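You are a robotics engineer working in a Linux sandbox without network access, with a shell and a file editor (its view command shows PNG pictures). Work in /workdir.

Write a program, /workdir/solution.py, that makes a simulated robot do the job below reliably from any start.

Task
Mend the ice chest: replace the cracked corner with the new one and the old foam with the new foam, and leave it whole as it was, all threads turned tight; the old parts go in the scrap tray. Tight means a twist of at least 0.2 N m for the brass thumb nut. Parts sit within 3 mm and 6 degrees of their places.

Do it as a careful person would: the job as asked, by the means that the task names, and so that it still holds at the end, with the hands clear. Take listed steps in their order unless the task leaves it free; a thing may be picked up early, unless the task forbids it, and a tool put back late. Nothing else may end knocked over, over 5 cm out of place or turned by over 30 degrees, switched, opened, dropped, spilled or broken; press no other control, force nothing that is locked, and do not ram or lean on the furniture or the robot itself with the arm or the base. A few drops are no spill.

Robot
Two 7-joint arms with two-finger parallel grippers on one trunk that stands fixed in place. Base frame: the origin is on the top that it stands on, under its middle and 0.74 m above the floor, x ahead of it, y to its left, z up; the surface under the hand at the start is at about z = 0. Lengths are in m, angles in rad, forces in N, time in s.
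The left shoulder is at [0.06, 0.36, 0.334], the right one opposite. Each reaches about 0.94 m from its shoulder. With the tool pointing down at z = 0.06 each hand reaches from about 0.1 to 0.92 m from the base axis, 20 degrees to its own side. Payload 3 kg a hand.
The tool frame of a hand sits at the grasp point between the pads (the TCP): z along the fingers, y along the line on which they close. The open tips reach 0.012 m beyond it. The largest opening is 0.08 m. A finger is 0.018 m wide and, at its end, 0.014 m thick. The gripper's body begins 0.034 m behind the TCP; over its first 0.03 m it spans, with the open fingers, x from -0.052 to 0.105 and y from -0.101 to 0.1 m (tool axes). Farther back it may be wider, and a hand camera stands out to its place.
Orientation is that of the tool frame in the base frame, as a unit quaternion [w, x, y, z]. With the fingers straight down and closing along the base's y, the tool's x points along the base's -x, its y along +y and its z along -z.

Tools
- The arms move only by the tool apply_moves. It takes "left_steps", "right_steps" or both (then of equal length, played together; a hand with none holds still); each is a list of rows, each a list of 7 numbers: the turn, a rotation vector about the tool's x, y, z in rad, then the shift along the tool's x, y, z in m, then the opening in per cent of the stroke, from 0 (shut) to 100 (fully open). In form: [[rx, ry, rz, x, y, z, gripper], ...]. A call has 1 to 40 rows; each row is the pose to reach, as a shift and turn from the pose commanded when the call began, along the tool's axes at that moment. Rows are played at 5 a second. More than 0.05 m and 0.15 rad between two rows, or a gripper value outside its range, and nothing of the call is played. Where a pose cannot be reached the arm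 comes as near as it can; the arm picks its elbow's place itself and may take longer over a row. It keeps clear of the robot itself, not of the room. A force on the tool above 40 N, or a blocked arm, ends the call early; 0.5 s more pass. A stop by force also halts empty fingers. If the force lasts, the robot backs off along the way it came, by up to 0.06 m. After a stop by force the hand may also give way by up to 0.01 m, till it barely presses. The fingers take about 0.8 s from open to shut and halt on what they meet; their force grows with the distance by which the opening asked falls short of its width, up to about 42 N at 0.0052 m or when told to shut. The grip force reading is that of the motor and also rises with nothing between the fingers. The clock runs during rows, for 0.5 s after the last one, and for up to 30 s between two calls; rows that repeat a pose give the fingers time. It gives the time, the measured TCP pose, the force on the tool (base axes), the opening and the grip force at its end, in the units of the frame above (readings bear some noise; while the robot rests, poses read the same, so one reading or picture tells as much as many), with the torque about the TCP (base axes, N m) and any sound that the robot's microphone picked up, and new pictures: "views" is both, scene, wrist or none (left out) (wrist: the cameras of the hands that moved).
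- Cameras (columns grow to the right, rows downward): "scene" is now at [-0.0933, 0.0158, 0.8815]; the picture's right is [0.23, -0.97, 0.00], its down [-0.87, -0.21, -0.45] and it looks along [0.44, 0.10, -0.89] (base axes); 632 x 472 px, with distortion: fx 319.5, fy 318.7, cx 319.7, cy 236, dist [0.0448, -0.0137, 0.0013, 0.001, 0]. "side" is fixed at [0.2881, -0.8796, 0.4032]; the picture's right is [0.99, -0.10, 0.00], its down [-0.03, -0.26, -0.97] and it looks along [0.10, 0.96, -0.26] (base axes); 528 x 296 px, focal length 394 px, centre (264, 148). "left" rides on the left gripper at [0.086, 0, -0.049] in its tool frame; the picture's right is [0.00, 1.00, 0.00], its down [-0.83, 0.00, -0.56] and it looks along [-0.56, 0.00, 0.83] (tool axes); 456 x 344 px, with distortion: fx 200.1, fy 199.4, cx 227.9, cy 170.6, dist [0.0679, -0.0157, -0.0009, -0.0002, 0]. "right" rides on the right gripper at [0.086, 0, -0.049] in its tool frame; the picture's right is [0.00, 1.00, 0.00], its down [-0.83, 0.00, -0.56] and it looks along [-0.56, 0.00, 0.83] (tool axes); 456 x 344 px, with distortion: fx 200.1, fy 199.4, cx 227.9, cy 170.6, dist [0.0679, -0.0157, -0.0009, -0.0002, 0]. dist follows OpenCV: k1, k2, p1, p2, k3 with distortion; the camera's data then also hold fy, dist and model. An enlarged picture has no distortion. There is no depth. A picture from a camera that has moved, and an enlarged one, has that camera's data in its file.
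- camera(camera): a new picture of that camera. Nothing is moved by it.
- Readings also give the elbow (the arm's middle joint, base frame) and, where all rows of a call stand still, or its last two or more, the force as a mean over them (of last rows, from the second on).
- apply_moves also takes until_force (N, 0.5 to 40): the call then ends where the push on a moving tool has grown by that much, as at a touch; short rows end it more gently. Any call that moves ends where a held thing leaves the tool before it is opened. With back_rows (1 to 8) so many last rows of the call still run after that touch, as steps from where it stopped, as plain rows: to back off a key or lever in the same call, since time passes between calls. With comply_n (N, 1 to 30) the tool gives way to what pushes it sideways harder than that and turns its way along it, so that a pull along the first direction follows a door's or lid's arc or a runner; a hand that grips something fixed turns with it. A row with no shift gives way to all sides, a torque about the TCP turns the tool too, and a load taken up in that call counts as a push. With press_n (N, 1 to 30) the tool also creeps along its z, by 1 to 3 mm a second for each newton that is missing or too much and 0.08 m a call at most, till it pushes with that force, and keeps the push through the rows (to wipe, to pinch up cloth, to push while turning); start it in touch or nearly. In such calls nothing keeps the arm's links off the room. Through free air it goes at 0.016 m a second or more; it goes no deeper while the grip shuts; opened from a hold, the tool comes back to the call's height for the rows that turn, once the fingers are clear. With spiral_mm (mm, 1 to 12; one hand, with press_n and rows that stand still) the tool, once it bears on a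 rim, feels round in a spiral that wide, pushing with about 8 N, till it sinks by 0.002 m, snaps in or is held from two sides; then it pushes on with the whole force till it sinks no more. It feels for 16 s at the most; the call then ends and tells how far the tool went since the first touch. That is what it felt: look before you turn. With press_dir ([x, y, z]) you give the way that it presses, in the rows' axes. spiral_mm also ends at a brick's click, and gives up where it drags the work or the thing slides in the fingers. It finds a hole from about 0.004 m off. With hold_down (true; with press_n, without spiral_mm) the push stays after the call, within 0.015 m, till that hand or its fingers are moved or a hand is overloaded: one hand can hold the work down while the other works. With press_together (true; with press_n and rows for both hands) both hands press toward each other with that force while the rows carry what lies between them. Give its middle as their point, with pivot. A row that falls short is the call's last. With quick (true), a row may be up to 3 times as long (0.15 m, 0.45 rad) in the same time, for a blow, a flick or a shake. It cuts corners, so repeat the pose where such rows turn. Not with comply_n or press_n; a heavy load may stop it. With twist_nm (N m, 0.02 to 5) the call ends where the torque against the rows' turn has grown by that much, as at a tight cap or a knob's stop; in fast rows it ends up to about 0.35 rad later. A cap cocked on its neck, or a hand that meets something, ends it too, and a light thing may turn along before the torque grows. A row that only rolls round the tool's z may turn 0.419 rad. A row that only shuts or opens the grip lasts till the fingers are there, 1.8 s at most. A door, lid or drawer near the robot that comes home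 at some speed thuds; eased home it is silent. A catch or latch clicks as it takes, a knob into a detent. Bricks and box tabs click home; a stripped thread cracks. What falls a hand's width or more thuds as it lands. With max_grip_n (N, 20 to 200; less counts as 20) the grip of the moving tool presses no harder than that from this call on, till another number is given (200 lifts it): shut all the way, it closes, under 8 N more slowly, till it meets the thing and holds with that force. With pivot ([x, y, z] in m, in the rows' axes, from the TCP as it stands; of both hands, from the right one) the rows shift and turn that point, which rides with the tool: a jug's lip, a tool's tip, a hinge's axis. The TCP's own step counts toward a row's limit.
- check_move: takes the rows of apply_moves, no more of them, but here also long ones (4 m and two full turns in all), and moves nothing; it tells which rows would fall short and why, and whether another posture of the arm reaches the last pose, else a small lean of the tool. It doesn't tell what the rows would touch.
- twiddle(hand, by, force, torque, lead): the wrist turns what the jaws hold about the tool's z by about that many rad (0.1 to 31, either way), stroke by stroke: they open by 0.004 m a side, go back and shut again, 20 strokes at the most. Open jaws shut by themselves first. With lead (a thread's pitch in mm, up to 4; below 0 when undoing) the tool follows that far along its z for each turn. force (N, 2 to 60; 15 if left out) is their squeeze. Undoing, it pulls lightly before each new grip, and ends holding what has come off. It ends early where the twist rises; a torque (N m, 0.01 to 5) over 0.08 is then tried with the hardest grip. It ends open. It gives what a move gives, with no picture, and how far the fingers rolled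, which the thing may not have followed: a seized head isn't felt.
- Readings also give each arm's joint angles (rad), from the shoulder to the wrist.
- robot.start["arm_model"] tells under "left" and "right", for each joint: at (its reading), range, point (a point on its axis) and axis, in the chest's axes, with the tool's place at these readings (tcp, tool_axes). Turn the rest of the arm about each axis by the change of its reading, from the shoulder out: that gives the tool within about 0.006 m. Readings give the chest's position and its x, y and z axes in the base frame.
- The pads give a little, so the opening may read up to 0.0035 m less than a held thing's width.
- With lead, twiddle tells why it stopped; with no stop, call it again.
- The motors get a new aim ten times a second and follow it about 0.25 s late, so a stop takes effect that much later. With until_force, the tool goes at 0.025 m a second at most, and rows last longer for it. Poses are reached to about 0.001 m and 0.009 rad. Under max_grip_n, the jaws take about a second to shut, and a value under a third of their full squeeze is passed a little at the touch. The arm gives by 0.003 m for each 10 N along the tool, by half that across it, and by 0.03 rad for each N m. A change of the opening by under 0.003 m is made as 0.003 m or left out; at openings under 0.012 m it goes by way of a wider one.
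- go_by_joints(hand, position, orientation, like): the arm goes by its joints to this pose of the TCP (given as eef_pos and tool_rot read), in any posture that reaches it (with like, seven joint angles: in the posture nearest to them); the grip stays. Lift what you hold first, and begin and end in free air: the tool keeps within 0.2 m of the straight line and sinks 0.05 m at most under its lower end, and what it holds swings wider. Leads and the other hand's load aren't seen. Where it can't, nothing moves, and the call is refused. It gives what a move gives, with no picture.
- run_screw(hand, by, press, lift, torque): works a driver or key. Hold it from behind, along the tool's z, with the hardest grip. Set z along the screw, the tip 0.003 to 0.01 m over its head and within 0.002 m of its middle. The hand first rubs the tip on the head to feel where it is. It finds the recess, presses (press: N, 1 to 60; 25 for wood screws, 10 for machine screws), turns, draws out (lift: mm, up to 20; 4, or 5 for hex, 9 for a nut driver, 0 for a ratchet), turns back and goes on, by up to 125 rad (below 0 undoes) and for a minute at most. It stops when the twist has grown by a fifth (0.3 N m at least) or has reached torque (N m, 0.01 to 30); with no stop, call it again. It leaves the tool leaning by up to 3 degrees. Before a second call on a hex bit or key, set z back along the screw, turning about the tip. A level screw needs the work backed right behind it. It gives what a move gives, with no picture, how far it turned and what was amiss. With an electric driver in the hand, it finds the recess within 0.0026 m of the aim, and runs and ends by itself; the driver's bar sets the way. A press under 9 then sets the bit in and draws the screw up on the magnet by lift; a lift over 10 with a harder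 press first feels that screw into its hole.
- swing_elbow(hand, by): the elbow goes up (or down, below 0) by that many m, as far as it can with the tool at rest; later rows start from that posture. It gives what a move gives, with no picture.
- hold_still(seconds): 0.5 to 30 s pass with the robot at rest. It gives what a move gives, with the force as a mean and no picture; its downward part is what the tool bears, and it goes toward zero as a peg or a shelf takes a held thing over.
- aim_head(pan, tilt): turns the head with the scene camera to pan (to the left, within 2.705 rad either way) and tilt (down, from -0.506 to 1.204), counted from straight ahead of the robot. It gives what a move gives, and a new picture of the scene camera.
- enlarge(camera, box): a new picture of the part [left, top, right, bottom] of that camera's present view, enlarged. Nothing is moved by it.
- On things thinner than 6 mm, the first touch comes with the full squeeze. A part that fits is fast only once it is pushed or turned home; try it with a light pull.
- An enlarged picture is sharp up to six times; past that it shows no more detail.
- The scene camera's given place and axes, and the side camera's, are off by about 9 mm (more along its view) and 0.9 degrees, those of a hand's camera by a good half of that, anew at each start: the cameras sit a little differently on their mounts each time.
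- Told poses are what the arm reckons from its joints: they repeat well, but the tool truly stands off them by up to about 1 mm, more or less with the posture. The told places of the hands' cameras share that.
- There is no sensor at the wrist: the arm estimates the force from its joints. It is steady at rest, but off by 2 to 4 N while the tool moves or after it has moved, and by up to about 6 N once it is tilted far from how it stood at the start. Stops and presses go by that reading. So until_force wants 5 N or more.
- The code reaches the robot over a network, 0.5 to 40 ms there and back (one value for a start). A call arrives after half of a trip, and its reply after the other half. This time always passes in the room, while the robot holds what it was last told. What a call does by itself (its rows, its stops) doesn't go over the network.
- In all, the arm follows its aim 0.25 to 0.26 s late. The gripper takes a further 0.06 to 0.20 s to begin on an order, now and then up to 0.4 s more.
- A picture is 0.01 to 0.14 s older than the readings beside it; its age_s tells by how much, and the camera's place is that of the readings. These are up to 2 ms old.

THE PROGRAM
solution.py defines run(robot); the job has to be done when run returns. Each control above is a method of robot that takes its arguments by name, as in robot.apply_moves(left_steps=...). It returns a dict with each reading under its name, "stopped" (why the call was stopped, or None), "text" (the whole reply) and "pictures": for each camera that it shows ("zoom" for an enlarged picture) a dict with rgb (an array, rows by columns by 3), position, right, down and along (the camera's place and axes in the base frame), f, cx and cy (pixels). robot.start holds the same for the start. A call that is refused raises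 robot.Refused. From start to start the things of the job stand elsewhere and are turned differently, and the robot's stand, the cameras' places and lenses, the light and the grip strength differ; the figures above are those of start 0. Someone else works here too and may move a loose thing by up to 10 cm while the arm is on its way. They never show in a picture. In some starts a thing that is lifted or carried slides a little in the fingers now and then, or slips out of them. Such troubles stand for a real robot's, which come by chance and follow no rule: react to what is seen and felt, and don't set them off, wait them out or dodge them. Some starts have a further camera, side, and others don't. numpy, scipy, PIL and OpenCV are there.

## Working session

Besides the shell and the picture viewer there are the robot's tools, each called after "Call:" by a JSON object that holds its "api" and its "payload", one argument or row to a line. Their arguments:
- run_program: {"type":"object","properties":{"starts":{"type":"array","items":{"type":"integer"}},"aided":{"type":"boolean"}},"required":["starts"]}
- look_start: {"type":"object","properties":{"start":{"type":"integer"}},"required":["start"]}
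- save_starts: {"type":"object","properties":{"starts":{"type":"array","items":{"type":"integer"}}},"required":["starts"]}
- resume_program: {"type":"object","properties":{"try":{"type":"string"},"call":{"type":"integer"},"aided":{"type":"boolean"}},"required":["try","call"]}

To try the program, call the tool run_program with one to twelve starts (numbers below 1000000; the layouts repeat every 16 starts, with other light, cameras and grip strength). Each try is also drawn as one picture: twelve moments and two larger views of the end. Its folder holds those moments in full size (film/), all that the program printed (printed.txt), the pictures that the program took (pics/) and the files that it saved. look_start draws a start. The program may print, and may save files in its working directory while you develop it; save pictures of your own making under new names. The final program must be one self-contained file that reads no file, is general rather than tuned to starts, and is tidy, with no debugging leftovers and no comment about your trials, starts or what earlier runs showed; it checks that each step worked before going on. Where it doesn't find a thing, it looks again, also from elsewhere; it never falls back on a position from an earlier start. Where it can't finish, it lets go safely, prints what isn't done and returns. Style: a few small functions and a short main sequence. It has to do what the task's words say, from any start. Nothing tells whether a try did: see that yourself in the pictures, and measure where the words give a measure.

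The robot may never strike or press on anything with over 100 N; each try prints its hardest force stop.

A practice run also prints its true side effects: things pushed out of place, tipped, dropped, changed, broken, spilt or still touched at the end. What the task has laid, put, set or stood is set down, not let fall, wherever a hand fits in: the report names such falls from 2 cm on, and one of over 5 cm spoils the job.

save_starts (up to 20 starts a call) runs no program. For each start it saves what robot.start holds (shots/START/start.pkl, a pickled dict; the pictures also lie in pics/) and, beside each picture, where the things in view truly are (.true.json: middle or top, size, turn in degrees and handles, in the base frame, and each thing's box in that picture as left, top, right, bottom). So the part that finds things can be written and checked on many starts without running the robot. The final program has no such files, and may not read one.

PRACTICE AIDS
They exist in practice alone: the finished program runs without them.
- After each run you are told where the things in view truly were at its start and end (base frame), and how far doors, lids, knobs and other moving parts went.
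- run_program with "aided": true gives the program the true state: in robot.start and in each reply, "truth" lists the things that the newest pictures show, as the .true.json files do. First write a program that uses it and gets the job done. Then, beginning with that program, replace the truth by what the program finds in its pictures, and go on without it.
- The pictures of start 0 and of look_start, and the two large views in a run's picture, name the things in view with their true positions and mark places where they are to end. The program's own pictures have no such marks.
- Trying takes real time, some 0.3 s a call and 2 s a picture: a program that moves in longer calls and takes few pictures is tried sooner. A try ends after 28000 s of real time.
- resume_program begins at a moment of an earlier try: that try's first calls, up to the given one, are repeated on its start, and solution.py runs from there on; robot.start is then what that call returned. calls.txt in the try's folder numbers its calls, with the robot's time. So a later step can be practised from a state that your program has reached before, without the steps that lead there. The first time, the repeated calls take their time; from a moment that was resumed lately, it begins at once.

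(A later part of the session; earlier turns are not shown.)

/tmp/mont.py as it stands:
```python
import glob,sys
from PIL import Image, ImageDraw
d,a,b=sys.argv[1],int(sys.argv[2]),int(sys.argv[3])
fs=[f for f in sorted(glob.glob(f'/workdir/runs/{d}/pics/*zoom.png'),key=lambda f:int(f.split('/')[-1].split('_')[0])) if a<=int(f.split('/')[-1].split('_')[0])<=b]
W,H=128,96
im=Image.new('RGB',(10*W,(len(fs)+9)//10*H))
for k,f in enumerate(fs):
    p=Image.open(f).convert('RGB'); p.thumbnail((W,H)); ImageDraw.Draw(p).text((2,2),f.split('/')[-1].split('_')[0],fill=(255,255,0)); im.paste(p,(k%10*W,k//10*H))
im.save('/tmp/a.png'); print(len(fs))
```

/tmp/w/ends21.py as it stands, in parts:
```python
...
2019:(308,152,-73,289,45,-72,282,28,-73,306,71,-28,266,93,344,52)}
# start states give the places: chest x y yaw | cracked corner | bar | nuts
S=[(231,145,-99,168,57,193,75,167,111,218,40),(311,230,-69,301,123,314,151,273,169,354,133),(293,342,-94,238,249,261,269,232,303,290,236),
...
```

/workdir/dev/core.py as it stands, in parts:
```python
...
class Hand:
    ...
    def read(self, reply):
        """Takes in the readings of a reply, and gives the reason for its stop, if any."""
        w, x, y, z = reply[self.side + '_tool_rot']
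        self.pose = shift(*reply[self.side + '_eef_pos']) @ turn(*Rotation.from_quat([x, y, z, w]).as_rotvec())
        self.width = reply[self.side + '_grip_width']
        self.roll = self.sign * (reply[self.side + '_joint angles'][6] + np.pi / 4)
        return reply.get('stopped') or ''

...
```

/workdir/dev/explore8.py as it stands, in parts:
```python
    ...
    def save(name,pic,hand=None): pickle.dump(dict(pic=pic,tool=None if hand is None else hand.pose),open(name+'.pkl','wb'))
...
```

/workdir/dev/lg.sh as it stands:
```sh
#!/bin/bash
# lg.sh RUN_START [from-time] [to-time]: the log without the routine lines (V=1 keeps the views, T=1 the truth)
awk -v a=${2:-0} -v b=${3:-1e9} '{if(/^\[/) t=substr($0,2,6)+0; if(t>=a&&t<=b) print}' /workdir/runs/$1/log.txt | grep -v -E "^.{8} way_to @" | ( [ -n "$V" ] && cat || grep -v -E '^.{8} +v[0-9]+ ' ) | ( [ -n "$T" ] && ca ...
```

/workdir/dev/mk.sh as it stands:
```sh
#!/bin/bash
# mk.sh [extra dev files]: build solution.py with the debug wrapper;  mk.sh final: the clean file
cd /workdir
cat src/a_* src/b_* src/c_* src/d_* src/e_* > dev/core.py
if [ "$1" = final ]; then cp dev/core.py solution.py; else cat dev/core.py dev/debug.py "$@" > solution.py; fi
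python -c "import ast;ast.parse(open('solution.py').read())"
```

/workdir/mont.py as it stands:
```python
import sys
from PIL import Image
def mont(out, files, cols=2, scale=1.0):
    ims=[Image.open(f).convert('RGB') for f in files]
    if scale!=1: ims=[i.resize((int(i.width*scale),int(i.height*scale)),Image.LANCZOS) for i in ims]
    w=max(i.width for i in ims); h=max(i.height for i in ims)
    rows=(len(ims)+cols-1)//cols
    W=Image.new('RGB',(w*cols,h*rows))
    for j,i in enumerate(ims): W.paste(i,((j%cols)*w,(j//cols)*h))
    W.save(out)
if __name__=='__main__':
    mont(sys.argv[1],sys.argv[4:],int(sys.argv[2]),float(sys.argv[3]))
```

Call:
{"api": "resume_program", "payload": {
  "try": "022_start3013",
  "call": 242
}}

```text
start 3013: the program ran to its end; ended at 867 s after 0 calls; force stops 1, the hardest at 40 N; side effects: none; picture: runs/024_start3013/film.png
truly, at the start (base frame, m): ice chest middle [0.367, 0.17, 0.089], turned -115.0 degrees; new corner middle [0.343, -0.077, 0.039], turned -90.0 degrees; new foam middle [0.251, -0.096, 0.028], turned -170.0 degrees; clamp bar middle [0.311, 0.114, 0.16], turned -70.0 degrees; brass thumb nut middle [0.296, 0.155, 0.17], turned -115.0 degrees; brass thumb nut middle [0.326, 0.072, 0.17], turned -115.0 degrees; cracked corner middle [0.283, 0.103, 0.152], turned -115.0 degrees; corner scrap top [0.46, -0.12, 0.004], turned -90.0 degrees; chest leaflet middle [0.647, -0.079, 0.133], turned -90.0 degrees; scrap tray middle [0.46, -0.12, 0.015], turned -90.0 degrees
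truly, at the end (base frame, m): ice chest middle [0.363, 0.164, 0.089], turned -115.0 degrees; new corner middle [0.279, 0.096, 0.152], turned -115.0 degrees; new foam middle [0.26, 0.09, 0.144], turned -25.0 degrees; clamp bar middle [0.324, 0.137, 0.157], turned -58.0 degrees; brass thumb nut middle [0.336, 0.171, 0.158], turned 177.0 degrees; brass thumb nut middle [0.391, 0.146, 0.158], turned 89.0 degrees; cracked corner middle [0.458, -0.082, 0.02], turned -178.0 degrees; corner scrap top [0.46, -0.12, 0.004], turned -90.0 degrees; scrap tray middle [0.46, -0.12, 0.015], turned -90.0 degrees; chest leaflet middle [0.647, -0.079, 0.133], turned -90.0 degrees
{'stopped': 'stopped in row 9 (right hand): the held thing left the tool; the commanded pose is now the measured one', 't': 867.4, 'right_eef_pos': [0.2992, 0.1349, 0.2082], 'right_tool_rot': [-0.001, 0.823, -0.568, -0.003], 'right_wrist_force': [-0.2, -0.4, -0.5], 'right_torque': [-0.1, -0.16, 0.09], 'right_grip_width': 0.0, 'right_grip_force': 36.0, 'right_joint angles': [-0.857, -0.449, 1.932, 2.173, 0.562, 0.88, -1.203], 'right_elbow': [0.0111, -0.1861, 0.606], "right joints allow a turn about the tool's z of": [2.269, -2.618], 'stops so far': '1, the hardest at 40 N', 'stopped in row 9 (right hand)': 'the held thing left the tool; the commanded pose is now the measured one'}
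```

Call:
{"api": "resume_program", "payload": {
  "try": "022_start3021",
  "call": 327
}}

```text
start 3021: the program ran to its end; ended at 1058 s after 0 calls; force stops 0; side effects: none; picture: runs/025_start3021/film.png
truly, at the start (base frame, m): ice chest middle [0.346, 0.132, 0.089], turned -47.0 degrees; new corner middle [0.255, -0.241, 0.016], turned 178.0 degrees; new foam middle [0.135, -0.125, 0.028], turned 129.0 degrees; clamp bar middle [0.378, 0.059, 0.16], turned -2.0 degrees; brass thumb nut middle [0.334, 0.061, 0.17], turned -47.0 degrees; brass thumb nut middle [0.422, 0.058, 0.17], turned -47.0 degrees; cracked corner middle [0.377, 0.029, 0.152], turned -47.0 degrees; corner scrap top [0.444, -0.216, 0.004], turned -91.0 degrees; chest leaflet middle [0.642, -0.28, 0.133], turned -88.0 degrees; scrap tray middle [0.444, -0.216, 0.015], turned -91.0 degrees
truly, at the end (base frame, m): ice chest middle [0.362, 0.12, 0.089], turned -42.0 degrees; new corner middle [0.402, 0.02, 0.152], turned -43.0 degrees; new foam middle [0.404, 0.001, 0.144], turned 137.0 degrees; clamp bar middle [0.401, 0.05, 0.16], turned 3.0 degrees; brass thumb nut middle [0.356, 0.048, 0.17], turned -62.0 degrees; brass thumb nut middle [0.388, 0.141, 0.158], turned -57.0 degrees; cracked corner middle [0.464, -0.174, 0.02], turned -136.0 degrees; old foam middle [0.446, -0.262, 0.032], turned -137.0 degrees; corner scrap top [0.444, -0.216, 0.004], turned -91.0 degrees; scrap tray middle [0.444, -0.216, 0.015], turned -91.0 degrees
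{'stopped': 'it turns too hard, or the strokes slip, at about 0.04 N m', 't': 1058.3, 'right_eef_pos': [0.3343, 0.0641, 0.1783], 'right_tool_rot': [-0.001, 0.948, -0.317, -0.001], 'right_wrist_force': [-0.2, -0.7, -1.0], 'right_mean force': [-0.12, -0.71, -1.0], 'right_torque': [0.16, 0.07, -0.06], 'right_grip_width': 0.0381, 'right_grip_force': 0.0, 'right_joint angles': [0.672, 0.117, 0.321, 2.374, -0.056, 0.656, -1.461], 'right_elbow': [0.1341, -0.2679, 0.639], 'fingers rolled': 4.608, 'strokes': 8}
```

```bash
cd /workdir; dev/mk.sh final; cmp solution.py /tmp/solution_v46_final.py && echo restored; for d in runs/024* runs/025*; do echo $d; cut -c1-1500 $d/printed.txt; done
```

```text
restored
runs/024_start3013
{'stopped': 'stopped in row 9 (right hand): the held thing left the tool; the commanded pose is now the measured one', 't': 867.4, 'right_eef_pos': [0.2992, 0.1349, 0.2082], 'right_tool_rot': [-0.001, 0.823, -0.568, -0.003], 'right_wrist_force': [-0.2, -0.4, -0.5], 'right_torque': [-0.1, -0.16, 0.09], 'right_grip_width': 0.0, 'right_grip_force': 36.0, 'right_joint angles': [-0.857, -0.449, 1.932, 2.173, 0.562, 0.88, -1.203], 'right_elbow': [0.0111, -0.1861, 0.606], "right joints allow a turn about the tool's z of": [2.269, -2.618], 'stops so far': '1, the hardest at 40 N', 'stopped in row 9 (right hand)': 'the held thing left the tool; the commanded pose is now the measured one'}
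runs/025_start3021
{'stopped': 'it turns too hard, or the strokes slip, at about 0.04 N m', 't': 1058.3, 'right_eef_pos': [0.3343, 0.0641, 0.1783], 'right_tool_rot': [-0.001, 0.948, -0.317, -0.001], 'right_wrist_force': [-0.2, -0.7, -1.0], 'right_mean force': [-0.12, -0.71, -1.0], 'right_torque': [0.16, 0.07, -0.06], 'right_grip_width': 0.0381, 'right_grip_force': 0.0, 'right_joint angles': [0.672, 0.117, 0.321, 2.374, -0.056, 0.656, -1.461], 'right_elbow': [0.1341, -0.2679, 0.639], 'fingers rolled': 4.608, 'strokes': 8}
```

```bash
cd /workdir; cat > solution.py <<'E'
def run(robot):
    s = robot.start
    print({k: v for k, v in s.items() if not k.startswith(('left', 'chest', 'head', 'arm_model')) and k not in ('pictures', 'text', 'truth')})
E
dev/lg.sh 023_start3013 | awk '/old foam from/{f=1} /new foam from/{if(f)exit} f' | cut -c1-220
```

```text
[ 642.5] move ==== old foam from (261.2,90.8,116.0) y-114.7 l0.0 | chest: (110.5,-65.5,116.0) y0.0 l0.0
[ 642.5] plan -> right src (261.2,90.8,167.5) y155.3 l0.0 roll 0.8 dst (460.5,-165.5,55.5) y90.1 l0.0 seat (45.0,0.0,4.0) y-90.0 l0.0 
[ 681.2] find !!!! old foam [0.2613 0.0905 0.144 ]
[ 681.2] spot -> False old foam right None cpu28
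[ 719.9] take -> True width 0.0202 at (262.6,90.1,167.9) y155.2 l0.2 cpu30
[ 719.9] low_way -> 20 poses, top 0.251 
[ 725.8] grip_seen -> width 0.0198 slid [1.4 0. 8.1] turn [ 0.2 -3.8 -0.1] 
[ 735.1] #190 apply_moves STOP row 5: FORCE [0.4603, -0.1611, 0.0646] [0.8, 0.2, 0.6] elbow [0.239, -0.3462, 0.6071] [-0.166, 0.351, 0.552, 2.508, -0.6, 0.428, -0.649]
[ 735.1] lower -> True off [-0.6031 -0.0397 1.1824] 
[ 737.9] put -> None (459.5,-164.9,4.0) y-179.9 l0.0 
[ 737.9] slide_chest -> asked [-0. -0. -0.] went [0. 0. 0.] 
```

Call:
{"api": "resume_program", "payload": {
  "try": "022_start3013",
  "call": 168
}}

```text
start 3013: the program ran to its end; ended at 709 s after 0 calls; force stops 1, the hardest at 40 N; side effects: corner foam old is still touched; picture: runs/026_start3013/film.png
truly, at the start (base frame, m): ice chest middle [0.367, 0.17, 0.089], turned -115.0 degrees; new corner middle [0.343, -0.077, 0.039], turned -90.0 degrees; new foam middle [0.251, -0.096, 0.028], turned -170.0 degrees; clamp bar middle [0.311, 0.114, 0.16], turned -70.0 degrees; brass thumb nut middle [0.296, 0.155, 0.17], turned -115.0 degrees; brass thumb nut middle [0.326, 0.072, 0.17], turned -115.0 degrees; cracked corner middle [0.283, 0.103, 0.152], turned -115.0 degrees; corner scrap top [0.46, -0.12, 0.004], turned -90.0 degrees; chest leaflet middle [0.647, -0.079, 0.133], turned -90.0 degrees; scrap tray middle [0.46, -0.12, 0.015], turned -90.0 degrees
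truly, at the end (base frame, m): ice chest middle [0.363, 0.164, 0.089], turned -115.0 degrees; new corner middle [0.343, -0.077, 0.039], turned -90.0 degrees; new foam middle [0.251, -0.096, 0.028], turned -170.0 degrees; clamp bar middle [0.384, 0.205, 0.157], turned -24.0 degrees; brass thumb nut middle [0.336, 0.171, 0.158], turned 177.0 degrees; brass thumb nut middle [0.391, 0.146, 0.158], turned 89.0 degrees; cracked corner middle [0.458, -0.082, 0.02], turned -178.0 degrees; old foam middle [0.261, 0.09, 0.144], turned -114.0 degrees; corner scrap top [0.46, -0.12, 0.004], turned -90.0 degrees; scrap tray middle [0.46, -0.12, 0.015], turned -90.0 degrees; chest leaflet middle [0.647, -0.079, 0.133], turned -90.0 degrees
{'stopped': None, 't': 708.5, 'right_eef_pos': [0.2605, 0.0901, 0.1676], 'right_tool_rot': [-0.002, 0.978, -0.21, -0.004], 'right_wrist_force': [0.1, -0.1, 0.2], 'right_mean force': [0.77, -0.76, 1.01], 'right_torque': [-0.01, -0.22, -0.02], 'right_grip_width': 0.0204, 'right_grip_force': 16.9, 'right_joint angles': [0.194, 0.18, 0.941, 2.416, -0.23, 0.632, -1.403], 'right_elbow': [0.15, -0.2739, 0.6362], "right joints allow a turn about the tool's z of": [3.491, -2.793], 'stops so far': '1, the hardest at 40 N'}
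```

```bash
cd /workdir; dev/mk.sh final; cmp solution.py /tmp/solution_v46_final.py && echo restored; for d in runs/026*; do echo $d; cut -c1-1500 $d/printed.txt; done; cd runs; for s in 3017 3019 3023; do python /tmp/mont.py 022_start$s 130 345; cp /tmp/a.png /tmp/m$s.png; done; python - <<'E'
from PIL import Image
ims=[Image.open(f'/tmp/m{s}.png') for s in (3017,3019,3023)]
out=Image.new('RGB',(1280,sum(i.height+16 for i in ims)),(255,255,255)); y=0
for i in ims: out.paste(i,(0,y)); y+=i.height+16
out.save('/tmp/a.png')
E
```

```text
restored
runs/026_start3013
{'stopped': None, 't': 708.5, 'right_eef_pos': [0.2605, 0.0901, 0.1676], 'right_tool_rot': [-0.002, 0.978, -0.21, -0.004], 'right_wrist_force': [0.1, -0.1, 0.2], 'right_mean force': [0.77, -0.76, 1.01], 'right_torque': [-0.01, -0.22, -0.02], 'right_grip_width': 0.0204, 'right_grip_force': 16.9, 'right_joint angles': [0.194, 0.18, 0.941, 2.416, -0.23, 0.632, -1.403], 'right_elbow': [0.15, -0.2739, 0.6362], "right joints allow a turn about the tool's z of": [3.491, -2.793], 'stops so far': '1, the hardest at 40 N'}
70
65
53
```

View /tmp/a.png

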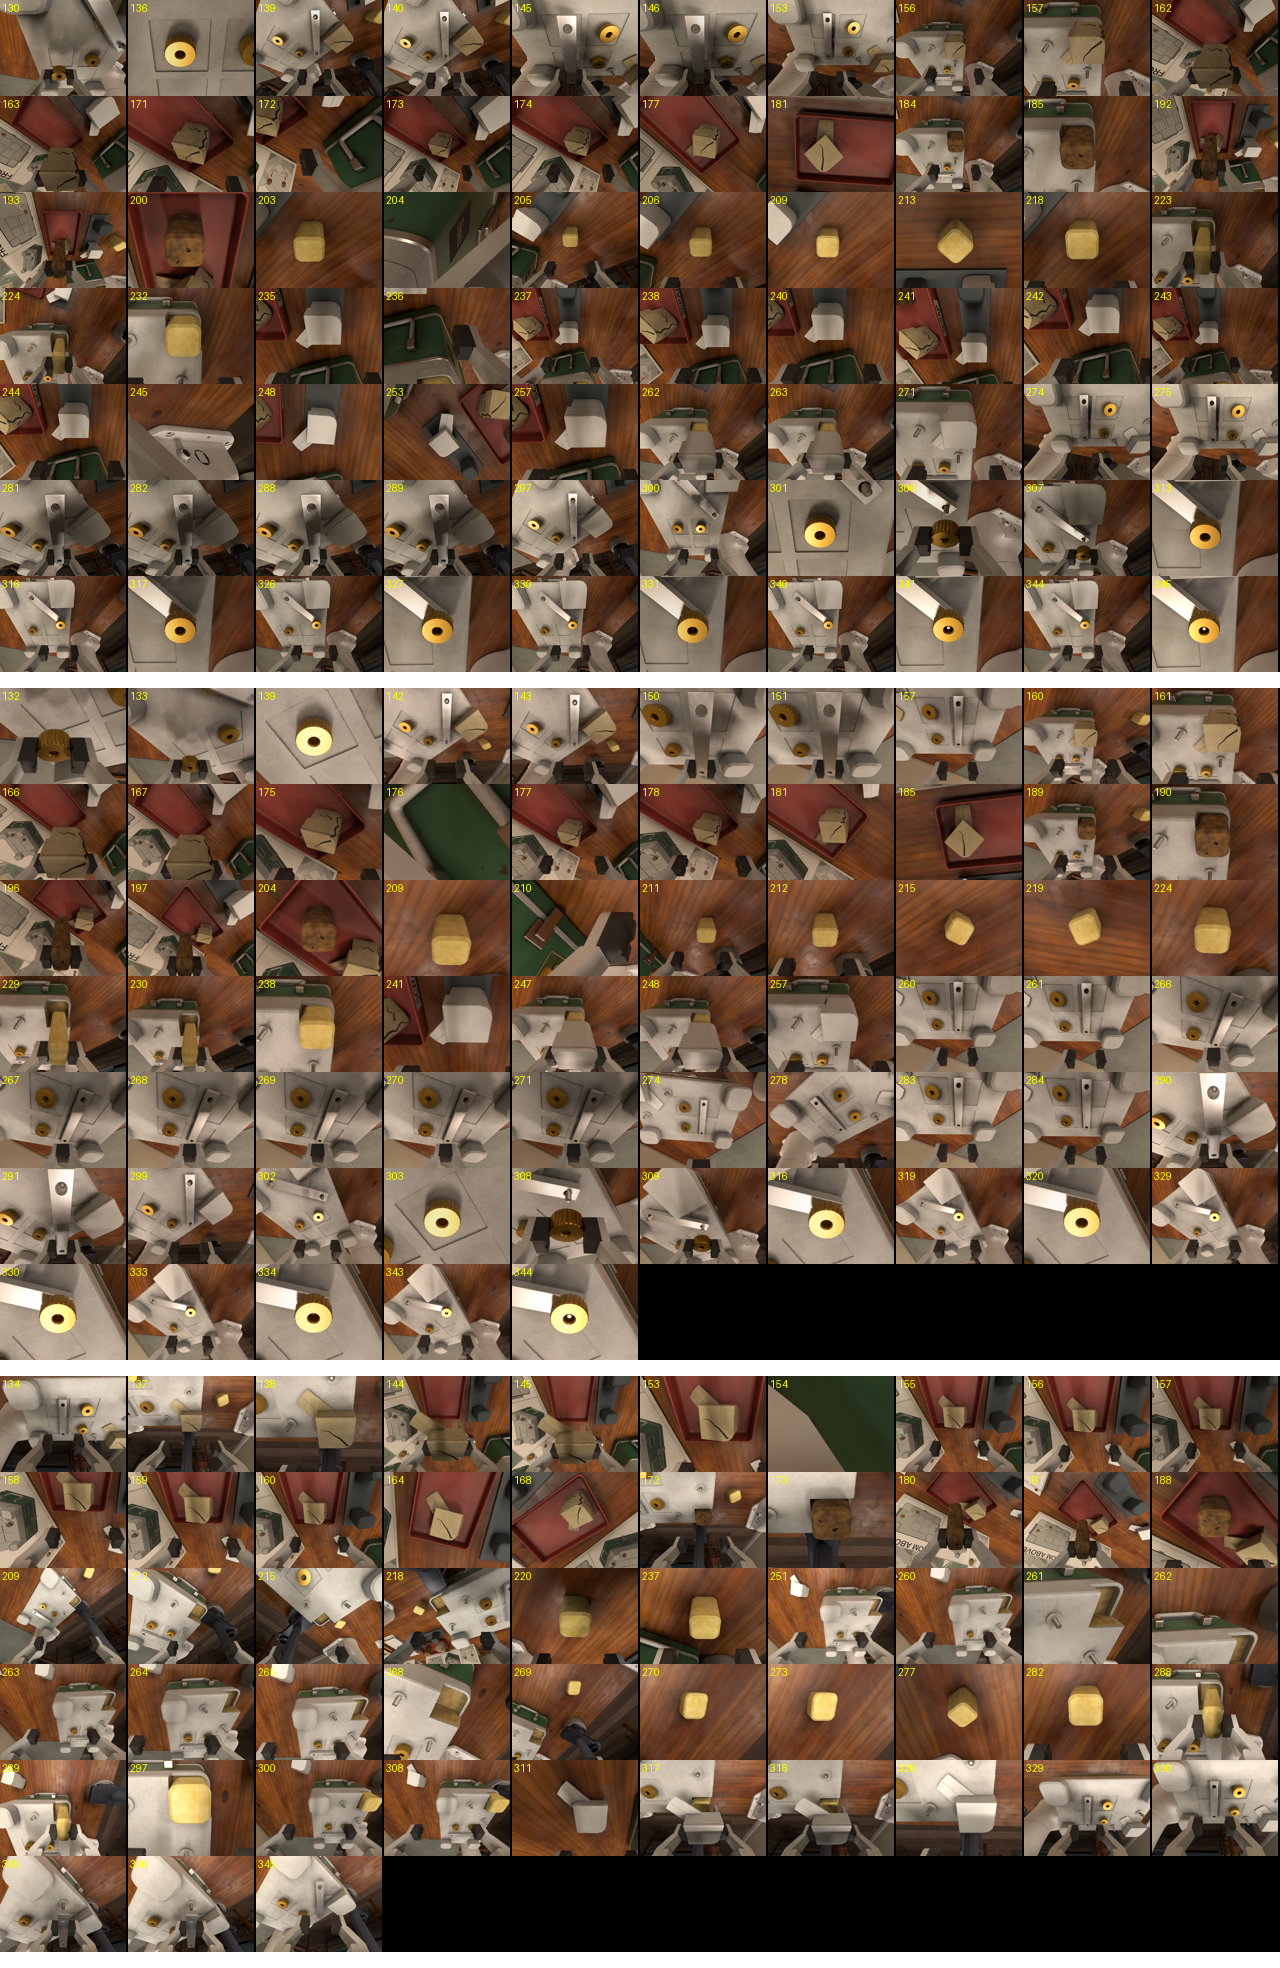

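```bash
cd /workdir; cat > solution.py <<'E'
def run(robot):
    s = robot.start
    print({k: v for k, v in s.items() if not k.startswith(('left', 'chest', 'head', 'arm_model')) and k not in ('pictures', 'text', 'truth')})
E
dev/lg.sh 023_start3013 0 645 | grep -v "check " | awk '/thumb nut from/{f=1} f' | cut -c1-200
```

```text
[ 142.4] move ==== thumb nut from (296.3,155.4,164.0) y-115.1 l0.0 | chest: (43.9,-61.1,164.0) y-0.0 l0.0
[ 142.4] plan -> right src (296.3,155.4,178.5) y124.9 l0.0 roll 0.3 dst (341.0,177.4,166.5) y94.9 l0.0 seat (5.0,-30.0,152.0) y-30.0 l0.0 
[ 221.9] #72 twiddle -31 None -15.359 6 [0.2962, 0.1534, 0.1808] [-0.08, -0.08, -0.04] 0.0381
[ 296.2] #75 twiddle -31 None -15.359 6 [0.2959, 0.1529, 0.1829] [0.0, -0.16, 0.05] 0.0376
[ 340.6] #78 twiddle -31 it has come off its thread and is still held -9.076 4 [0.2957, 0.1521, 0.1883] [-0.1, -0.13, -0.02] 0.0239
[ 340.6] take -> True width 0.0239 at (295.7,152.1,188.3) y-73.0 l0.3 
[ 340.6] low_way -> 33 poses, top 0.209 
[ 348.6] grip_seen -> width 0.0238 slid [ 0.1 0.3 -1.1] turn [0. 0.9 0. ] 
[ 353.4] lower -> True off [-0.4351 0.5218 0.3703] 
[ 356.0] put -> None (340.7,175.8,152.0) y-144.7 l0.0 | chest: (4.4,-29.8,152.0) y-30.2 l0.0 
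[ 356.0] slide_chest -> asked [-0. -0. -0.] went [0. 0. 0.] 
[ 356.0] move ==== thumb nut from (326.7,70.4,164.0) y-114.5 l0.0 | chest: (106.1,1.1,164.0) y-0.0 l0.0
[ 356.0] plan -> right src (326.7,70.4,178.5) y95.5 l0.0 roll -0.1 dst (394.8,150.4,166.5) y95.5 l0.0 seat (5.0,30.0,152.0) y0.0 l0.0 
[ 438.5] #96 twiddle -31 None -15.9 7 [0.3247, 0.0664, 0.1805] [-0.16, -0.17, 0.03] 0.0381
[ 513.9] #99 twiddle -31 None -15.882 6 [0.3236, 0.0665, 0.1822] [-0.03, -0.11, -0.02] 0.0376
[ 544.6] #102 twiddle -31 it has come off its thread and is still held -6.458 3 [0.323, 0.0665, 0.1877] [-0.14, -0.26, -0.04] 0.0239
[ 544.6] take -> True width 0.0239 at (323.0,66.5,187.7) y-73.5 l0.2 
[ 544.6] low_way -> 33 poses, top 0.209 
[ 552.6] grip_seen -> width 0.0235 slid [-0.6 0.3 -0.8] turn [0.1 0.6 0. ] 
[ 557.8] lower -> True off [ 0.105 0.1135 -0.3469] 
[ 560.5] put -> None (391.8,146.2,152.0) y-116.3 l0.0 | chest: (5.2,29.9,152.0) y-1.5 l0.0 
[ 560.5] slide_chest -> asked [-0. -0. -0.] went [0. 0. 0.] 
[ 560.5] move ==== clamp bar from (308.1,107.9,155.0) y-69.8 l0.0 | chest: (75.0,-30.0,155.0) y45.0 l0.0
[ 560.5] plan -> right src (298.4,134.2,168.5) y110.2 l0.0 roll 0.0 dst (360.2,216.0,165.5) y155.2 l0.0 seat (-45.0,0.0,152.0) y90.0 l0.0 
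[ 568.2] take -> True width 0.015 at (299.0,134.4,168.4) y110.1 l0.3 
[ 568.2] low_way -> 10 poses, top 0.208 
[ 571.2] grip_seen -> width 0.015 slid [0.1 0.3 0.3] turn [-0.2 -0.4 0.2] 
[ 576.0] lower -> True off [ 0.4363 0.2523 -0.0225] 
[ 578.7] put -> None (385.3,204.7,152.0) y-24.8 l0.0 | chest: (-45.4,-0.5,152.0) y90.1 l0.0 
[ 578.7] slide_chest -> asked [-0. -0. -0.] went [0. 0. 0.] 
[ 578.7] move ==== cracked corner from (260.9,90.5,152.0) y-114.8 l0.0 | chest: (110.5,-65.5,152.0) y0.0 l0.0
[ 578.7] plan -> right src (260.9,90.5,171.0) y155.2 l0.0 roll 0.8 dst (448.0,-63.4,49.0) y89.6 l0.0 seat (-58.9,-13.9,30.0) y-90.0 l0.0 
[ 586.9] take -> True width 0.0488 at (262.4,90.9,172.7) y155.2 l0.2 
[ 586.9] low_way -> 15 poses, top 0.241 
[ 591.1] grip_seen -> width 0.0488 slid [0.5 0. 1.1] turn [ 0.2 0.6 -0.4] 
[ 600.6] lower -> True off [0.3743 0.4602 0.0657] 
[ 603.2] find !!!! cracked corner [ 0.4604 -0.0755 0.0295]
[ 603.2] spot -> True cracked corner right (456.0,-73.8,30.2) y-179.8 l22.8 cpu30
[ 642.5] examine -> True cracked corner (455.8,-73.6,28.3) y-179.6 l22.1 cpu33
[ 642.5] put -> None (455.8,-73.6,28.3) y-179.6 l22.1 cpu65
[ 642.5] slide_chest -> asked [-0. -0. -0.] went [0. 0. 0.] 
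[ 642.5] move ==== old foam from (261.2,90.8,116.0) y-114.7 l0.0 | chest: (110.5,-65.5,116.0) y0.0 l0.0
[ 642.5] plan -> right src (261.2,90.8,167.5) y155.3 l0.0 roll 0.8 dst (460.5,-165.5,55.5) y90.1 l0.0 seat (45.0,0.0,4.0) y-90.0 l0.0 
```

Call:
{"api": "resume_program", "payload": {
  "try": "022_start3013",
  "call": 142
}}

```text
start 3013: the program ran to its end; ended at 614 s after 0 calls; force stops 1, the hardest at 40 N; side effects: corner piece old is still touched; picture: runs/027_start3013/film.png
truly, at the start (base frame, m): ice chest middle [0.367, 0.17, 0.089], turned -115.0 degrees; new corner middle [0.343, -0.077, 0.039], turned -90.0 degrees; new foam middle [0.251, -0.096, 0.028], turned -170.0 degrees; clamp bar middle [0.311, 0.114, 0.16], turned -70.0 degrees; brass thumb nut middle [0.296, 0.155, 0.17], turned -115.0 degrees; brass thumb nut middle [0.326, 0.072, 0.17], turned -115.0 degrees; cracked corner middle [0.283, 0.103, 0.152], turned -115.0 degrees; corner scrap top [0.46, -0.12, 0.004], turned -90.0 degrees; chest leaflet middle [0.647, -0.079, 0.133], turned -90.0 degrees; scrap tray middle [0.46, -0.12, 0.015], turned -90.0 degrees
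truly, at the end (base frame, m): ice chest middle [0.363, 0.164, 0.089], turned -115.0 degrees; new corner middle [0.343, -0.077, 0.039], turned -90.0 degrees; new foam middle [0.251, -0.096, 0.028], turned -170.0 degrees; clamp bar middle [0.384, 0.205, 0.157], turned -24.0 degrees; brass thumb nut middle [0.336, 0.171, 0.158], turned 177.0 degrees; brass thumb nut middle [0.391, 0.146, 0.158], turned 89.0 degrees; cracked corner middle [0.46, -0.074, 0.029], turned 180.0 degrees; old foam middle [0.262, 0.09, 0.144], turned -114.0 degrees; corner scrap top [0.46, -0.12, 0.004], turned -90.0 degrees; scrap tray middle [0.46, -0.12, 0.015], turned -90.0 degrees; chest leaflet middle [0.647, -0.079, 0.133], turned -90.0 degrees; lid liner middle [0.355, -0.398, 0.016], turned 0.0 degrees
{'stopped': None, 't': 613.5, 'right_eef_pos': [0.4469, -0.0607, 0.05], 'right_tool_rot': [0.008, -0.707, 0.707, 0.006], 'right_wrist_force': [0.1, -0.2, 2.9], 'right_torque': [-0.23, -0.08, 0.0], 'right_grip_width': 0.0488, 'right_grip_force': 46.1, 'right_joint angles': [0.099, 0.459, 0.473, 2.395, -0.546, 0.37, -0.527], 'right_elbow': [0.2611, -0.3021, 0.585], "right joints allow a turn about the tool's z of": [3.84, -3.491], 'stops so far': '1, the hardest at 40 N'}
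```

```bash
cd /workdir; dev/mk.sh final; cmp solution.py /tmp/solution_v46_final.py && echo restored; cut -c1-1500 runs/027*/printed.txt
```

```text
restored
{'stopped': None, 't': 613.5, 'right_eef_pos': [0.4469, -0.0607, 0.05], 'right_tool_rot': [0.008, -0.707, 0.707, 0.006], 'right_wrist_force': [0.1, -0.2, 2.9], 'right_torque': [-0.23, -0.08, 0.0], 'right_grip_width': 0.0488, 'right_grip_force': 46.1, 'right_joint angles': [0.099, 0.459, 0.473, 2.395, -0.546, 0.37, -0.527], 'right_elbow': [0.2611, -0.3021, 0.585], "right joints allow a turn about the tool's z of": [3.84, -3.491], 'stops so far': '1, the hardest at 40 N'}
```

```bash
cd /workdir/runs; python - <<'E'
def load(d):
    out=[];p=0
    for l in open(d+'/calls.txt'):
        w=l.split(); t=float(w[1]); out.append((int(w[0]),w[3],round(t-p,1))); p=t
    return [o for o in out if o[1] not in('enlarge','check_move')]
a,b=load('022_start3013'),load('023_start3013')
for x,y in zip(a,b):
    if x[0]>144: break
    if x[1]!=y[1] or abs(x[2]-y[2])>0.35: print(x,y)
E
```

```text
(5, 'go_by_joints', 2.9) (5, 'go_by_joints', 2.3)
(47, 'apply_moves', 31.9) (47, 'apply_moves', 28.2)
(72, 'twiddle', 65.0) (72, 'twiddle', 67.9)
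(78, 'twiddle', 36.6) (78, 'twiddle', 37.9)
(86, 'apply_moves', 0.9) (86, 'apply_moves', 1.3)
(96, 'twiddle', 76.8) (96, 'twiddle', 75.1)
```

```bash
cd /workdir; cat > solution.py <<'E'
def run(robot):
    s = robot.start
    print({k: v for k, v in s.items() if not k.startswith(('right', 'chest', 'head', 'arm_model')) and k not in ('pictures', 'text', 'truth')})
E
cd runs; python - <<'E'
import glob,collections
for pat in ('018_*','020_*','021_*','022_*'):
    for d in sorted(glob.glob(pat)):
        out=[];p=0
        for l in list(open(d+'/calls.txt'))[:11]:
            w=l.split(); t=float(w[1]); out.append(f'{w[3][0]}{t-p:.1f}'); p=t
        if pat[:3] in('021','022'): print(d,' '.join(out[1:]))
E
```

```text
021_start2008 a1.2 g1.9 g2.4 g2.2 g2.4 a1.1 g2.4 g2.4 g2.5 g2.5
021_start2009 a1.2 g1.8 g2.2 g2.3 g2.4 a1.1 g2.6 g2.5 g2.7 g2.5
021_start2010 a1.2 g1.4 g2.1 g2.0 g2.7 a1.2 g2.8 g2.5 g2.6 g2.7
021_start2011 a1.2 g1.7 g2.2 g2.3 g2.7 a1.1 g2.6 g2.6 g2.7 g2.5
021_start2012 a1.2 g1.4 g1.9 g2.2 g2.2 a1.1 g2.6 g2.5 g2.5 g2.4
021_start2013 a1.2 g1.9 g2.4 g2.4 g2.3 a1.1 g2.2 g2.4 g2.4 g2.2
021_start2014 a1.2 g2.0 g2.3 g2.4 g1.9 a1.1 g2.2 g2.4 g2.5 g2.6
021_start2015 a1.2 g2.2 g2.4 g2.3 g3.1 a1.1 g1.9 g2.2 g2.4 g3.0
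021_start2016 a1.2 g1.7 g2.2 g2.2 g2.9 a1.1 g2.5 g2.5 g2.6 g2.5
021_start2017 a1.2 g1.8 g2.3 g2.3 g2.9 a1.2 g2.3 g2.4 g2.4 g2.5
021_start2018 a1.2 g2.0 g2.2 g2.3 g3.0 a1.2 g2.2 g2.4 g2.4 g2.4
021_start2019 a1.2 g2.0 g2.3 g2.3 g2.4 a1.1 g2.1 g2.3 g2.3 g2.5
022_start3012 a1.2 g1.4 g2.0 g2.2 g2.4 a1.1 g2.6 g2.6 g2.5 g2.6
022_start3013 a1.2 g1.8 g2.5 g2.9 g2.2 a1.1 g2.7 g2.5 g2.5 g3.0
022_start3014 a1.2 g2.1 g2.3 g2.5 g3.1 a1.1 g2.0 g2.2 g2.5 g2.2
022_start3015 a1.2 g1.5 g2.2 g2.2 g2.1 a1.1 g2.7 g2.5 g2.6 g2.6
022_start3016 a1.2 g1.8 g2.2 g2.3 g2.1 a1.1 g2.2 g2.3 g2.4 g2.4
022_start3017 a1.3 g1.8 g2.2 g2.2 g2.1 a1.2 g2.4 g2.5 g2.5 g2.5
022_start3018 a1.2 g1.0 g2.6 g2.3 a1.1 g2.8 g2.6 g2.6 g2.5 e0.0
022_start3019 a1.2 g1.8 g2.4 g2.3 g2.3 a1.1 g2.1 g2.3 g2.5 g3.1
022_start3020 a1.2 g1.6 g2.1 g2.2 g2.3 a1.1 g2.5 g2.6 g2.5 g3.1
022_start3021 a1.2 g2.0 g2.3 g2.3 g2.5 a1.1 g2.1 g2.3 g2.2 g2.5
022_start3022 a1.2 g1.8 g2.4 g2.3 g2.9 a1.1 g2.3 g2.5 g2.4 g2.5
022_start3023 a1.2 g2.3 g2.4 g2.6 g2.4 a1.1 g1.8 g2.5 g2.1 g2.4
```

Call:
{"api": "resume_program", "payload": {
  "try": "022_start3013",
  "call": 5
}}

```text
start 3013: the program ran to its end; ended at 10 s after 0 calls; force stops 0; side effects: none; picture: runs/028_start3013/film.png
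truly, at the start (base frame, m): ice chest middle [0.367, 0.17, 0.089], turned -115.0 degrees; new corner middle [0.343, -0.077, 0.039], turned -90.0 degrees; new foam middle [0.251, -0.096, 0.028], turned -170.0 degrees; clamp bar middle [0.311, 0.114, 0.16], turned -70.0 degrees; brass thumb nut middle [0.296, 0.155, 0.17], turned -115.0 degrees; brass thumb nut middle [0.326, 0.072, 0.17], turned -115.0 degrees; cracked corner middle [0.283, 0.103, 0.152], turned -115.0 degrees; corner scrap top [0.46, -0.12, 0.004], turned -90.0 degrees; chest leaflet middle [0.647, -0.079, 0.133], turned -90.0 degrees; scrap tray middle [0.46, -0.12, 0.015], turned -90.0 degrees
truly, at the end (base frame, m): ice chest middle [0.367, 0.17, 0.089], turned -115.0 degrees; new corner middle [0.343, -0.077, 0.039], turned -90.0 degrees; new foam middle [0.251, -0.096, 0.028], turned -170.0 degrees; clamp bar middle [0.311, 0.114, 0.16], turned -70.0 degrees; brass thumb nut middle [0.296, 0.155, 0.17], turned -115.0 degrees; brass thumb nut middle [0.326, 0.072, 0.17], turned -115.0 degrees; cracked corner middle [0.283, 0.103, 0.152], turned -115.0 degrees; corner scrap top [0.46, -0.12, 0.004], turned -90.0 degrees; chest leaflet middle [0.647, -0.079, 0.133], turned -90.0 degrees; scrap tray middle [0.46, -0.12, 0.015], turned -90.0 degrees
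{'stopped': None, 't': 9.6, 'left_eef_pos': [-0.046, 0.7457, 0.4498], 'left_tool_rot': [0.0, -0.502, 0.865, -0.001], 'left_wrist_force': [0.6, 0.7, 1.7], 'left_torque': [-0.25, 0.17, 0.1], 'left_grip_width': 0.08, 'left_grip_force': 0.2, 'left_joint angles': [-1.773, -0.506, -0.052, 2.271, -0.024, 1.377, -0.763], 'left_elbow': [0.072, 0.2801, 0.65]}
```

```bash
cd /workdir; dev/mk.sh final; cmp solution.py /tmp/solution_v46_final.py && echo restored
```

```text
restored
```

```bash
cd /workdir; cat > solution.py <<'E'
def run(robot):
    s = robot.start
    print({k: v for k, v in s.items() if not k.startswith(('left', 'chest', 'head', 'arm_model')) and k not in ('pictures', 'text', 'truth')})
E
```

```text
(no output)
```

Call:
{"api": "resume_program", "payload": {
  "try": "022_start3013",
  "call": 71
}}

```text
start 3013: the program ran to its end; ended at 170 s after 0 calls; force stops 0; side effects: corner nut0 is still touched; picture: runs/029_start3013/film.png
truly, at the start (base frame, m): ice chest middle [0.367, 0.17, 0.089], turned -115.0 degrees; new corner middle [0.343, -0.077, 0.039], turned -90.0 degrees; new foam middle [0.251, -0.096, 0.028], turned -170.0 degrees; clamp bar middle [0.311, 0.114, 0.16], turned -70.0 degrees; brass thumb nut middle [0.296, 0.155, 0.17], turned -115.0 degrees; brass thumb nut middle [0.326, 0.072, 0.17], turned -115.0 degrees; cracked corner middle [0.283, 0.103, 0.152], turned -115.0 degrees; corner scrap top [0.46, -0.12, 0.004], turned -90.0 degrees; chest leaflet middle [0.647, -0.079, 0.133], turned -90.0 degrees; scrap tray middle [0.46, -0.12, 0.015], turned -90.0 degrees
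truly, at the end (base frame, m): ice chest middle [0.367, 0.17, 0.089], turned -115.0 degrees; new corner middle [0.343, -0.077, 0.039], turned -90.0 degrees; new foam middle [0.251, -0.096, 0.028], turned -170.0 degrees; clamp bar middle [0.311, 0.114, 0.159], turned -70.0 degrees; brass thumb nut middle [0.296, 0.155, 0.17], turned -115.0 degrees; brass thumb nut middle [0.326, 0.072, 0.17], turned -115.0 degrees; cracked corner middle [0.283, 0.103, 0.152], turned -115.0 degrees; corner scrap top [0.46, -0.12, 0.004], turned -90.0 degrees; scrap tray middle [0.46, -0.12, 0.015], turned -90.0 degrees; chest leaflet middle [0.647, -0.079, 0.133], turned -90.0 degrees
{'stopped': None, 't': 169.8, 'right_eef_pos': [0.2965, 0.1554, 0.1784], 'right_tool_rot': [-0.001, 0.894, -0.448, 0.0], 'right_wrist_force': [0.5, 0.5, -0.8], 'right_mean force': [0.06, 0.22, -0.94], 'right_torque': [0.03, -0.06, 0.11], 'right_grip_width': 0.024, 'right_grip_force': 46.4, 'right_joint angles': [0.548, 0.319, 0.602, 2.145, -0.265, 0.747, -0.89], 'right_elbow': [0.176, -0.2349, 0.6132], "right joints allow a turn about the tool's z of": [3.142, -3.142]}
```

```bash
cd /workdir; dev/mk.sh final; cmp solution.py /tmp/solution_v46_final.py && echo restored
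```

```text
restored
```

```bash
cd /workdir; cmp solution.py /tmp/solution_v46_final.py && echo "final file in place"
```

```text
final file in place
```

Call:
{"api": "run_program", "payload": {
  "starts": [4000,4001,4002,4003]
}}

```text
start 4000: the program ran to its end; ended at 1146 s after 346 calls; force stops 0; side effects: none; picture: runs/030_start4000/film.png
truly, at the start (base frame, m): ice chest middle [0.406, 0.22, 0.089], turned -95.0 degrees; new corner middle [0.127, -0.001, 0.016], turned -6.0 degrees; new foam middle [0.22, 0.151, 0.028], turned -117.0 degrees; clamp bar middle [0.373, 0.148, 0.16], turned -50.0 degrees; brass thumb nut middle [0.344, 0.182, 0.17], turned -95.0 degrees; brass thumb nut middle [0.401, 0.114, 0.17], turned -95.0 degrees; cracked corner middle [0.35, 0.128, 0.152], turned -95.0 degrees; corner scrap top [0.45, -0.116, 0.004], turned -86.0 degrees; chest leaflet middle [0.642, -0.175, 0.133], turned -88.0 degrees
truly, at the end (base frame, m): ice chest middle [0.404, 0.217, 0.089], turned -95.0 degrees; new corner middle [0.349, 0.125, 0.152], turned -95.0 degrees; new foam middle [0.334, 0.112, 0.144], turned -5.0 degrees; clamp bar middle [0.372, 0.144, 0.159], turned -49.0 degrees; brass thumb nut middle [0.343, 0.178, 0.17], turned -131.0 degrees; brass thumb nut middle [0.4, 0.111, 0.17], turned 176.0 degrees; cracked corner middle [0.458, -0.07, 0.02], turned -131.0 degrees; old foam middle [0.453, -0.162, 0.032], turned -86.0 degrees; corner scrap top [0.45, -0.116, 0.004], turned -86.0 degrees

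start 4001: the program ran to its end; ended at 1711 s after 520 calls; force stops 0; side effects: none; picture: runs/030_start4001/film.png
truly, at the start (base frame, m): ice chest middle [0.218, 0.125, 0.089], turned -59.0 degrees; new corner middle [0.18, -0.26, 0.016], turned 101.0 degrees; new foam middle [0.42, 0.169, 0.028], turned 121.0 degrees; clamp bar middle [0.233, 0.047, 0.16], turned -14.0 degrees; brass thumb nut middle [0.191, 0.058, 0.17], turned -59.0 degrees; brass thumb nut middle [0.276, 0.036, 0.17], turned -59.0 degrees; cracked corner middle [0.226, 0.017, 0.152], turned -59.0 degrees; corner scrap top [0.443, -0.232, 0.004], turned -87.0 degrees; chest leaflet middle [0.637, -0.188, 0.133], turned -90.0 degrees
truly, at the end (base frame, m): ice chest middle [0.217, 0.123, 0.089], turned -60.0 degrees; new corner middle [0.222, 0.015, 0.152], turned -60.0 degrees; new foam middle [0.217, -0.003, 0.144], turned 29.0 degrees; clamp bar middle [0.231, 0.045, 0.159], turned -16.0 degrees; brass thumb nut middle [0.188, 0.056, 0.17], turned -68.0 degrees; brass thumb nut middle [0.273, 0.033, 0.17], turned -93.0 degrees; cracked corner middle [0.452, -0.187, 0.02], turned -132.0 degrees; old foam middle [0.443, -0.277, 0.032], turned -132.0 degrees; corner scrap top [0.443, -0.232, 0.004], turned -87.0 degrees

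start 4002: the program ran to its end; ended at 1410 s after 401 calls; force stops 1, the hardest at 40 N; side effects: none; picture: runs/030_start4002/film.png
truly, at the start (base frame, m): ice chest middle [0.314, 0.116, 0.089], turned -29.0 degrees; new corner middle [0.344, -0.176, 0.039], turned -90.0 degrees; new foam middle [0.214, -0.098, 0.028], turned 112.0 degrees; clamp bar middle [0.367, 0.056, 0.16], turned 16.0 degrees; brass thumb nut middle [0.325, 0.044, 0.17], turned -29.0 degrees; brass thumb nut middle [0.41, 0.069, 0.17], turned -29.0 degrees; cracked corner middle [0.376, 0.027, 0.152], turned -29.0 degrees; corner scrap top [0.46, -0.22, 0.004], turned -90.0 degrees; chest leaflet middle [0.641, -0.24, 0.133], turned -92.0 degrees
truly, at the end (base frame, m): ice chest middle [0.307, 0.114, 0.089], turned -32.0 degrees; new corner middle [0.363, 0.021, 0.152], turned -32.0 degrees; new foam middle [0.367, 0.002, 0.144], turned 58.0 degrees; clamp bar middle [0.356, 0.052, 0.159], turned 13.0 degrees; brass thumb nut middle [0.313, 0.042, 0.17], turned -75.0 degrees; brass thumb nut middle [0.399, 0.061, 0.17], turned -37.0 degrees; cracked corner middle [0.474, -0.183, 0.02], turned -134.0 degrees; old foam middle [0.459, -0.268, 0.032], turned -45.0 degrees; corner scrap top [0.46, -0.22, 0.004], turned -90.0 degrees

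start 4003: the program ran to its end; ended at 1203 s after 354 calls; force stops 0; side effects: none; picture: runs/030_start4003/film.png
truly, at the start (base frame, m): ice chest middle [0.313, 0.158, 0.089], turned -71.0 degrees; new corner middle [0.343, -0.177, 0.039], turned -90.0 degrees; new foam middle [0.192, -0.136, 0.028], turned -38.0 degrees; clamp bar middle [0.312, 0.079, 0.16], turned -26.0 degrees; brass thumb nut middle [0.272, 0.098, 0.17], turned -71.0 degrees; brass thumb nut middle [0.351, 0.059, 0.17], turned -71.0 degrees; cracked corner middle [0.298, 0.052, 0.152], turned -71.0 degrees; corner scrap top [0.467, -0.256, 0.004], turned -90.0 degrees; chest leaflet middle [0.642, -0.24, 0.133], turned -90.0 degrees; scrap tray middle [0.467, -0.256, 0.015], turned -90.0 degrees
truly, at the end (base frame, m): ice chest middle [0.305, 0.148, 0.089], turned -74.0 degrees; new corner middle [0.285, 0.042, 0.152], turned -73.0 degrees; new foam middle [0.277, 0.026, 0.144], turned -73.0 degrees; clamp bar middle [0.302, 0.069, 0.159], turned -29.0 degrees; brass thumb nut middle [0.262, 0.089, 0.17], turned -166.0 degrees; brass thumb nut middle [0.34, 0.047, 0.17], turned -169.0 degrees; cracked corner middle [0.479, -0.212, 0.02], turned -135.0 degrees; old foam middle [0.467, -0.303, 0.032], turned -136.0 degrees; corner scrap top [0.467, -0.256, 0.004], turned -90.0 degrees
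```

```bash
cd /workdir; python - <<'E'
s=open('/tmp/w/ends21.py').read()
a=s.index('R={'); b=s.index('# start states')
s=s[:a]+'''R={4000:(404,217,-95,349,125,-95,334,112,-5,372,144,-49,343,178,400,111),
4001:(217,123,-60,222,15,-60,217,-3,29,231,45,-16,188,56,273,33),
4002:(307,114,-32,363,21,-32,367,2,58,356,52,13,313,42,399,61),
4003:(305,148,-74,285,42,-73,277,26,-73,302,69,-29,262,89,340,47)}
'''+s[b:]
open('/tmp/w/ends30.py','w').write(s)
E
python /tmp/w/ends30.py | sed -n 2,5p; cd runs; for d in 030_*; do echo -n "$d printed $(wc -c < $d/printed.txt) B, twiddles $(grep -c twiddle $d/calls.txt), looks "; awk '/twiddle/{n++} n>0&&/enlarge/{e++} END{print e}' $d/calls.txt; done; python /tmp/mont.py 030_start4001 85 600
```

```text
4000 corner 1.1 0.0 foam 1.6 0.0 bar 1.0 1.0 nuts 0.6 0.7
4001 corner 1.9 0.0 foam 1.5 -1.0 bar 0.7 -1.0 nuts 0.9 1.1
4002 corner 1.3 0.0 foam 1.1 0.0 bar 0.7 0.0 nuts 0.5 0.8
4003 corner 0.6 1.0 foam 1.7 1.0 bar 1.8 0.0 nuts 1.2 1.3
030_start4000 printed 0 B, twiddles 12, looks 81
030_start4001 printed 0 B, twiddles 11, looks 135
030_start4002 printed 0 B, twiddles 13, looks 99
030_start4003 printed 0 B, twiddles 12, looks 85
135
```

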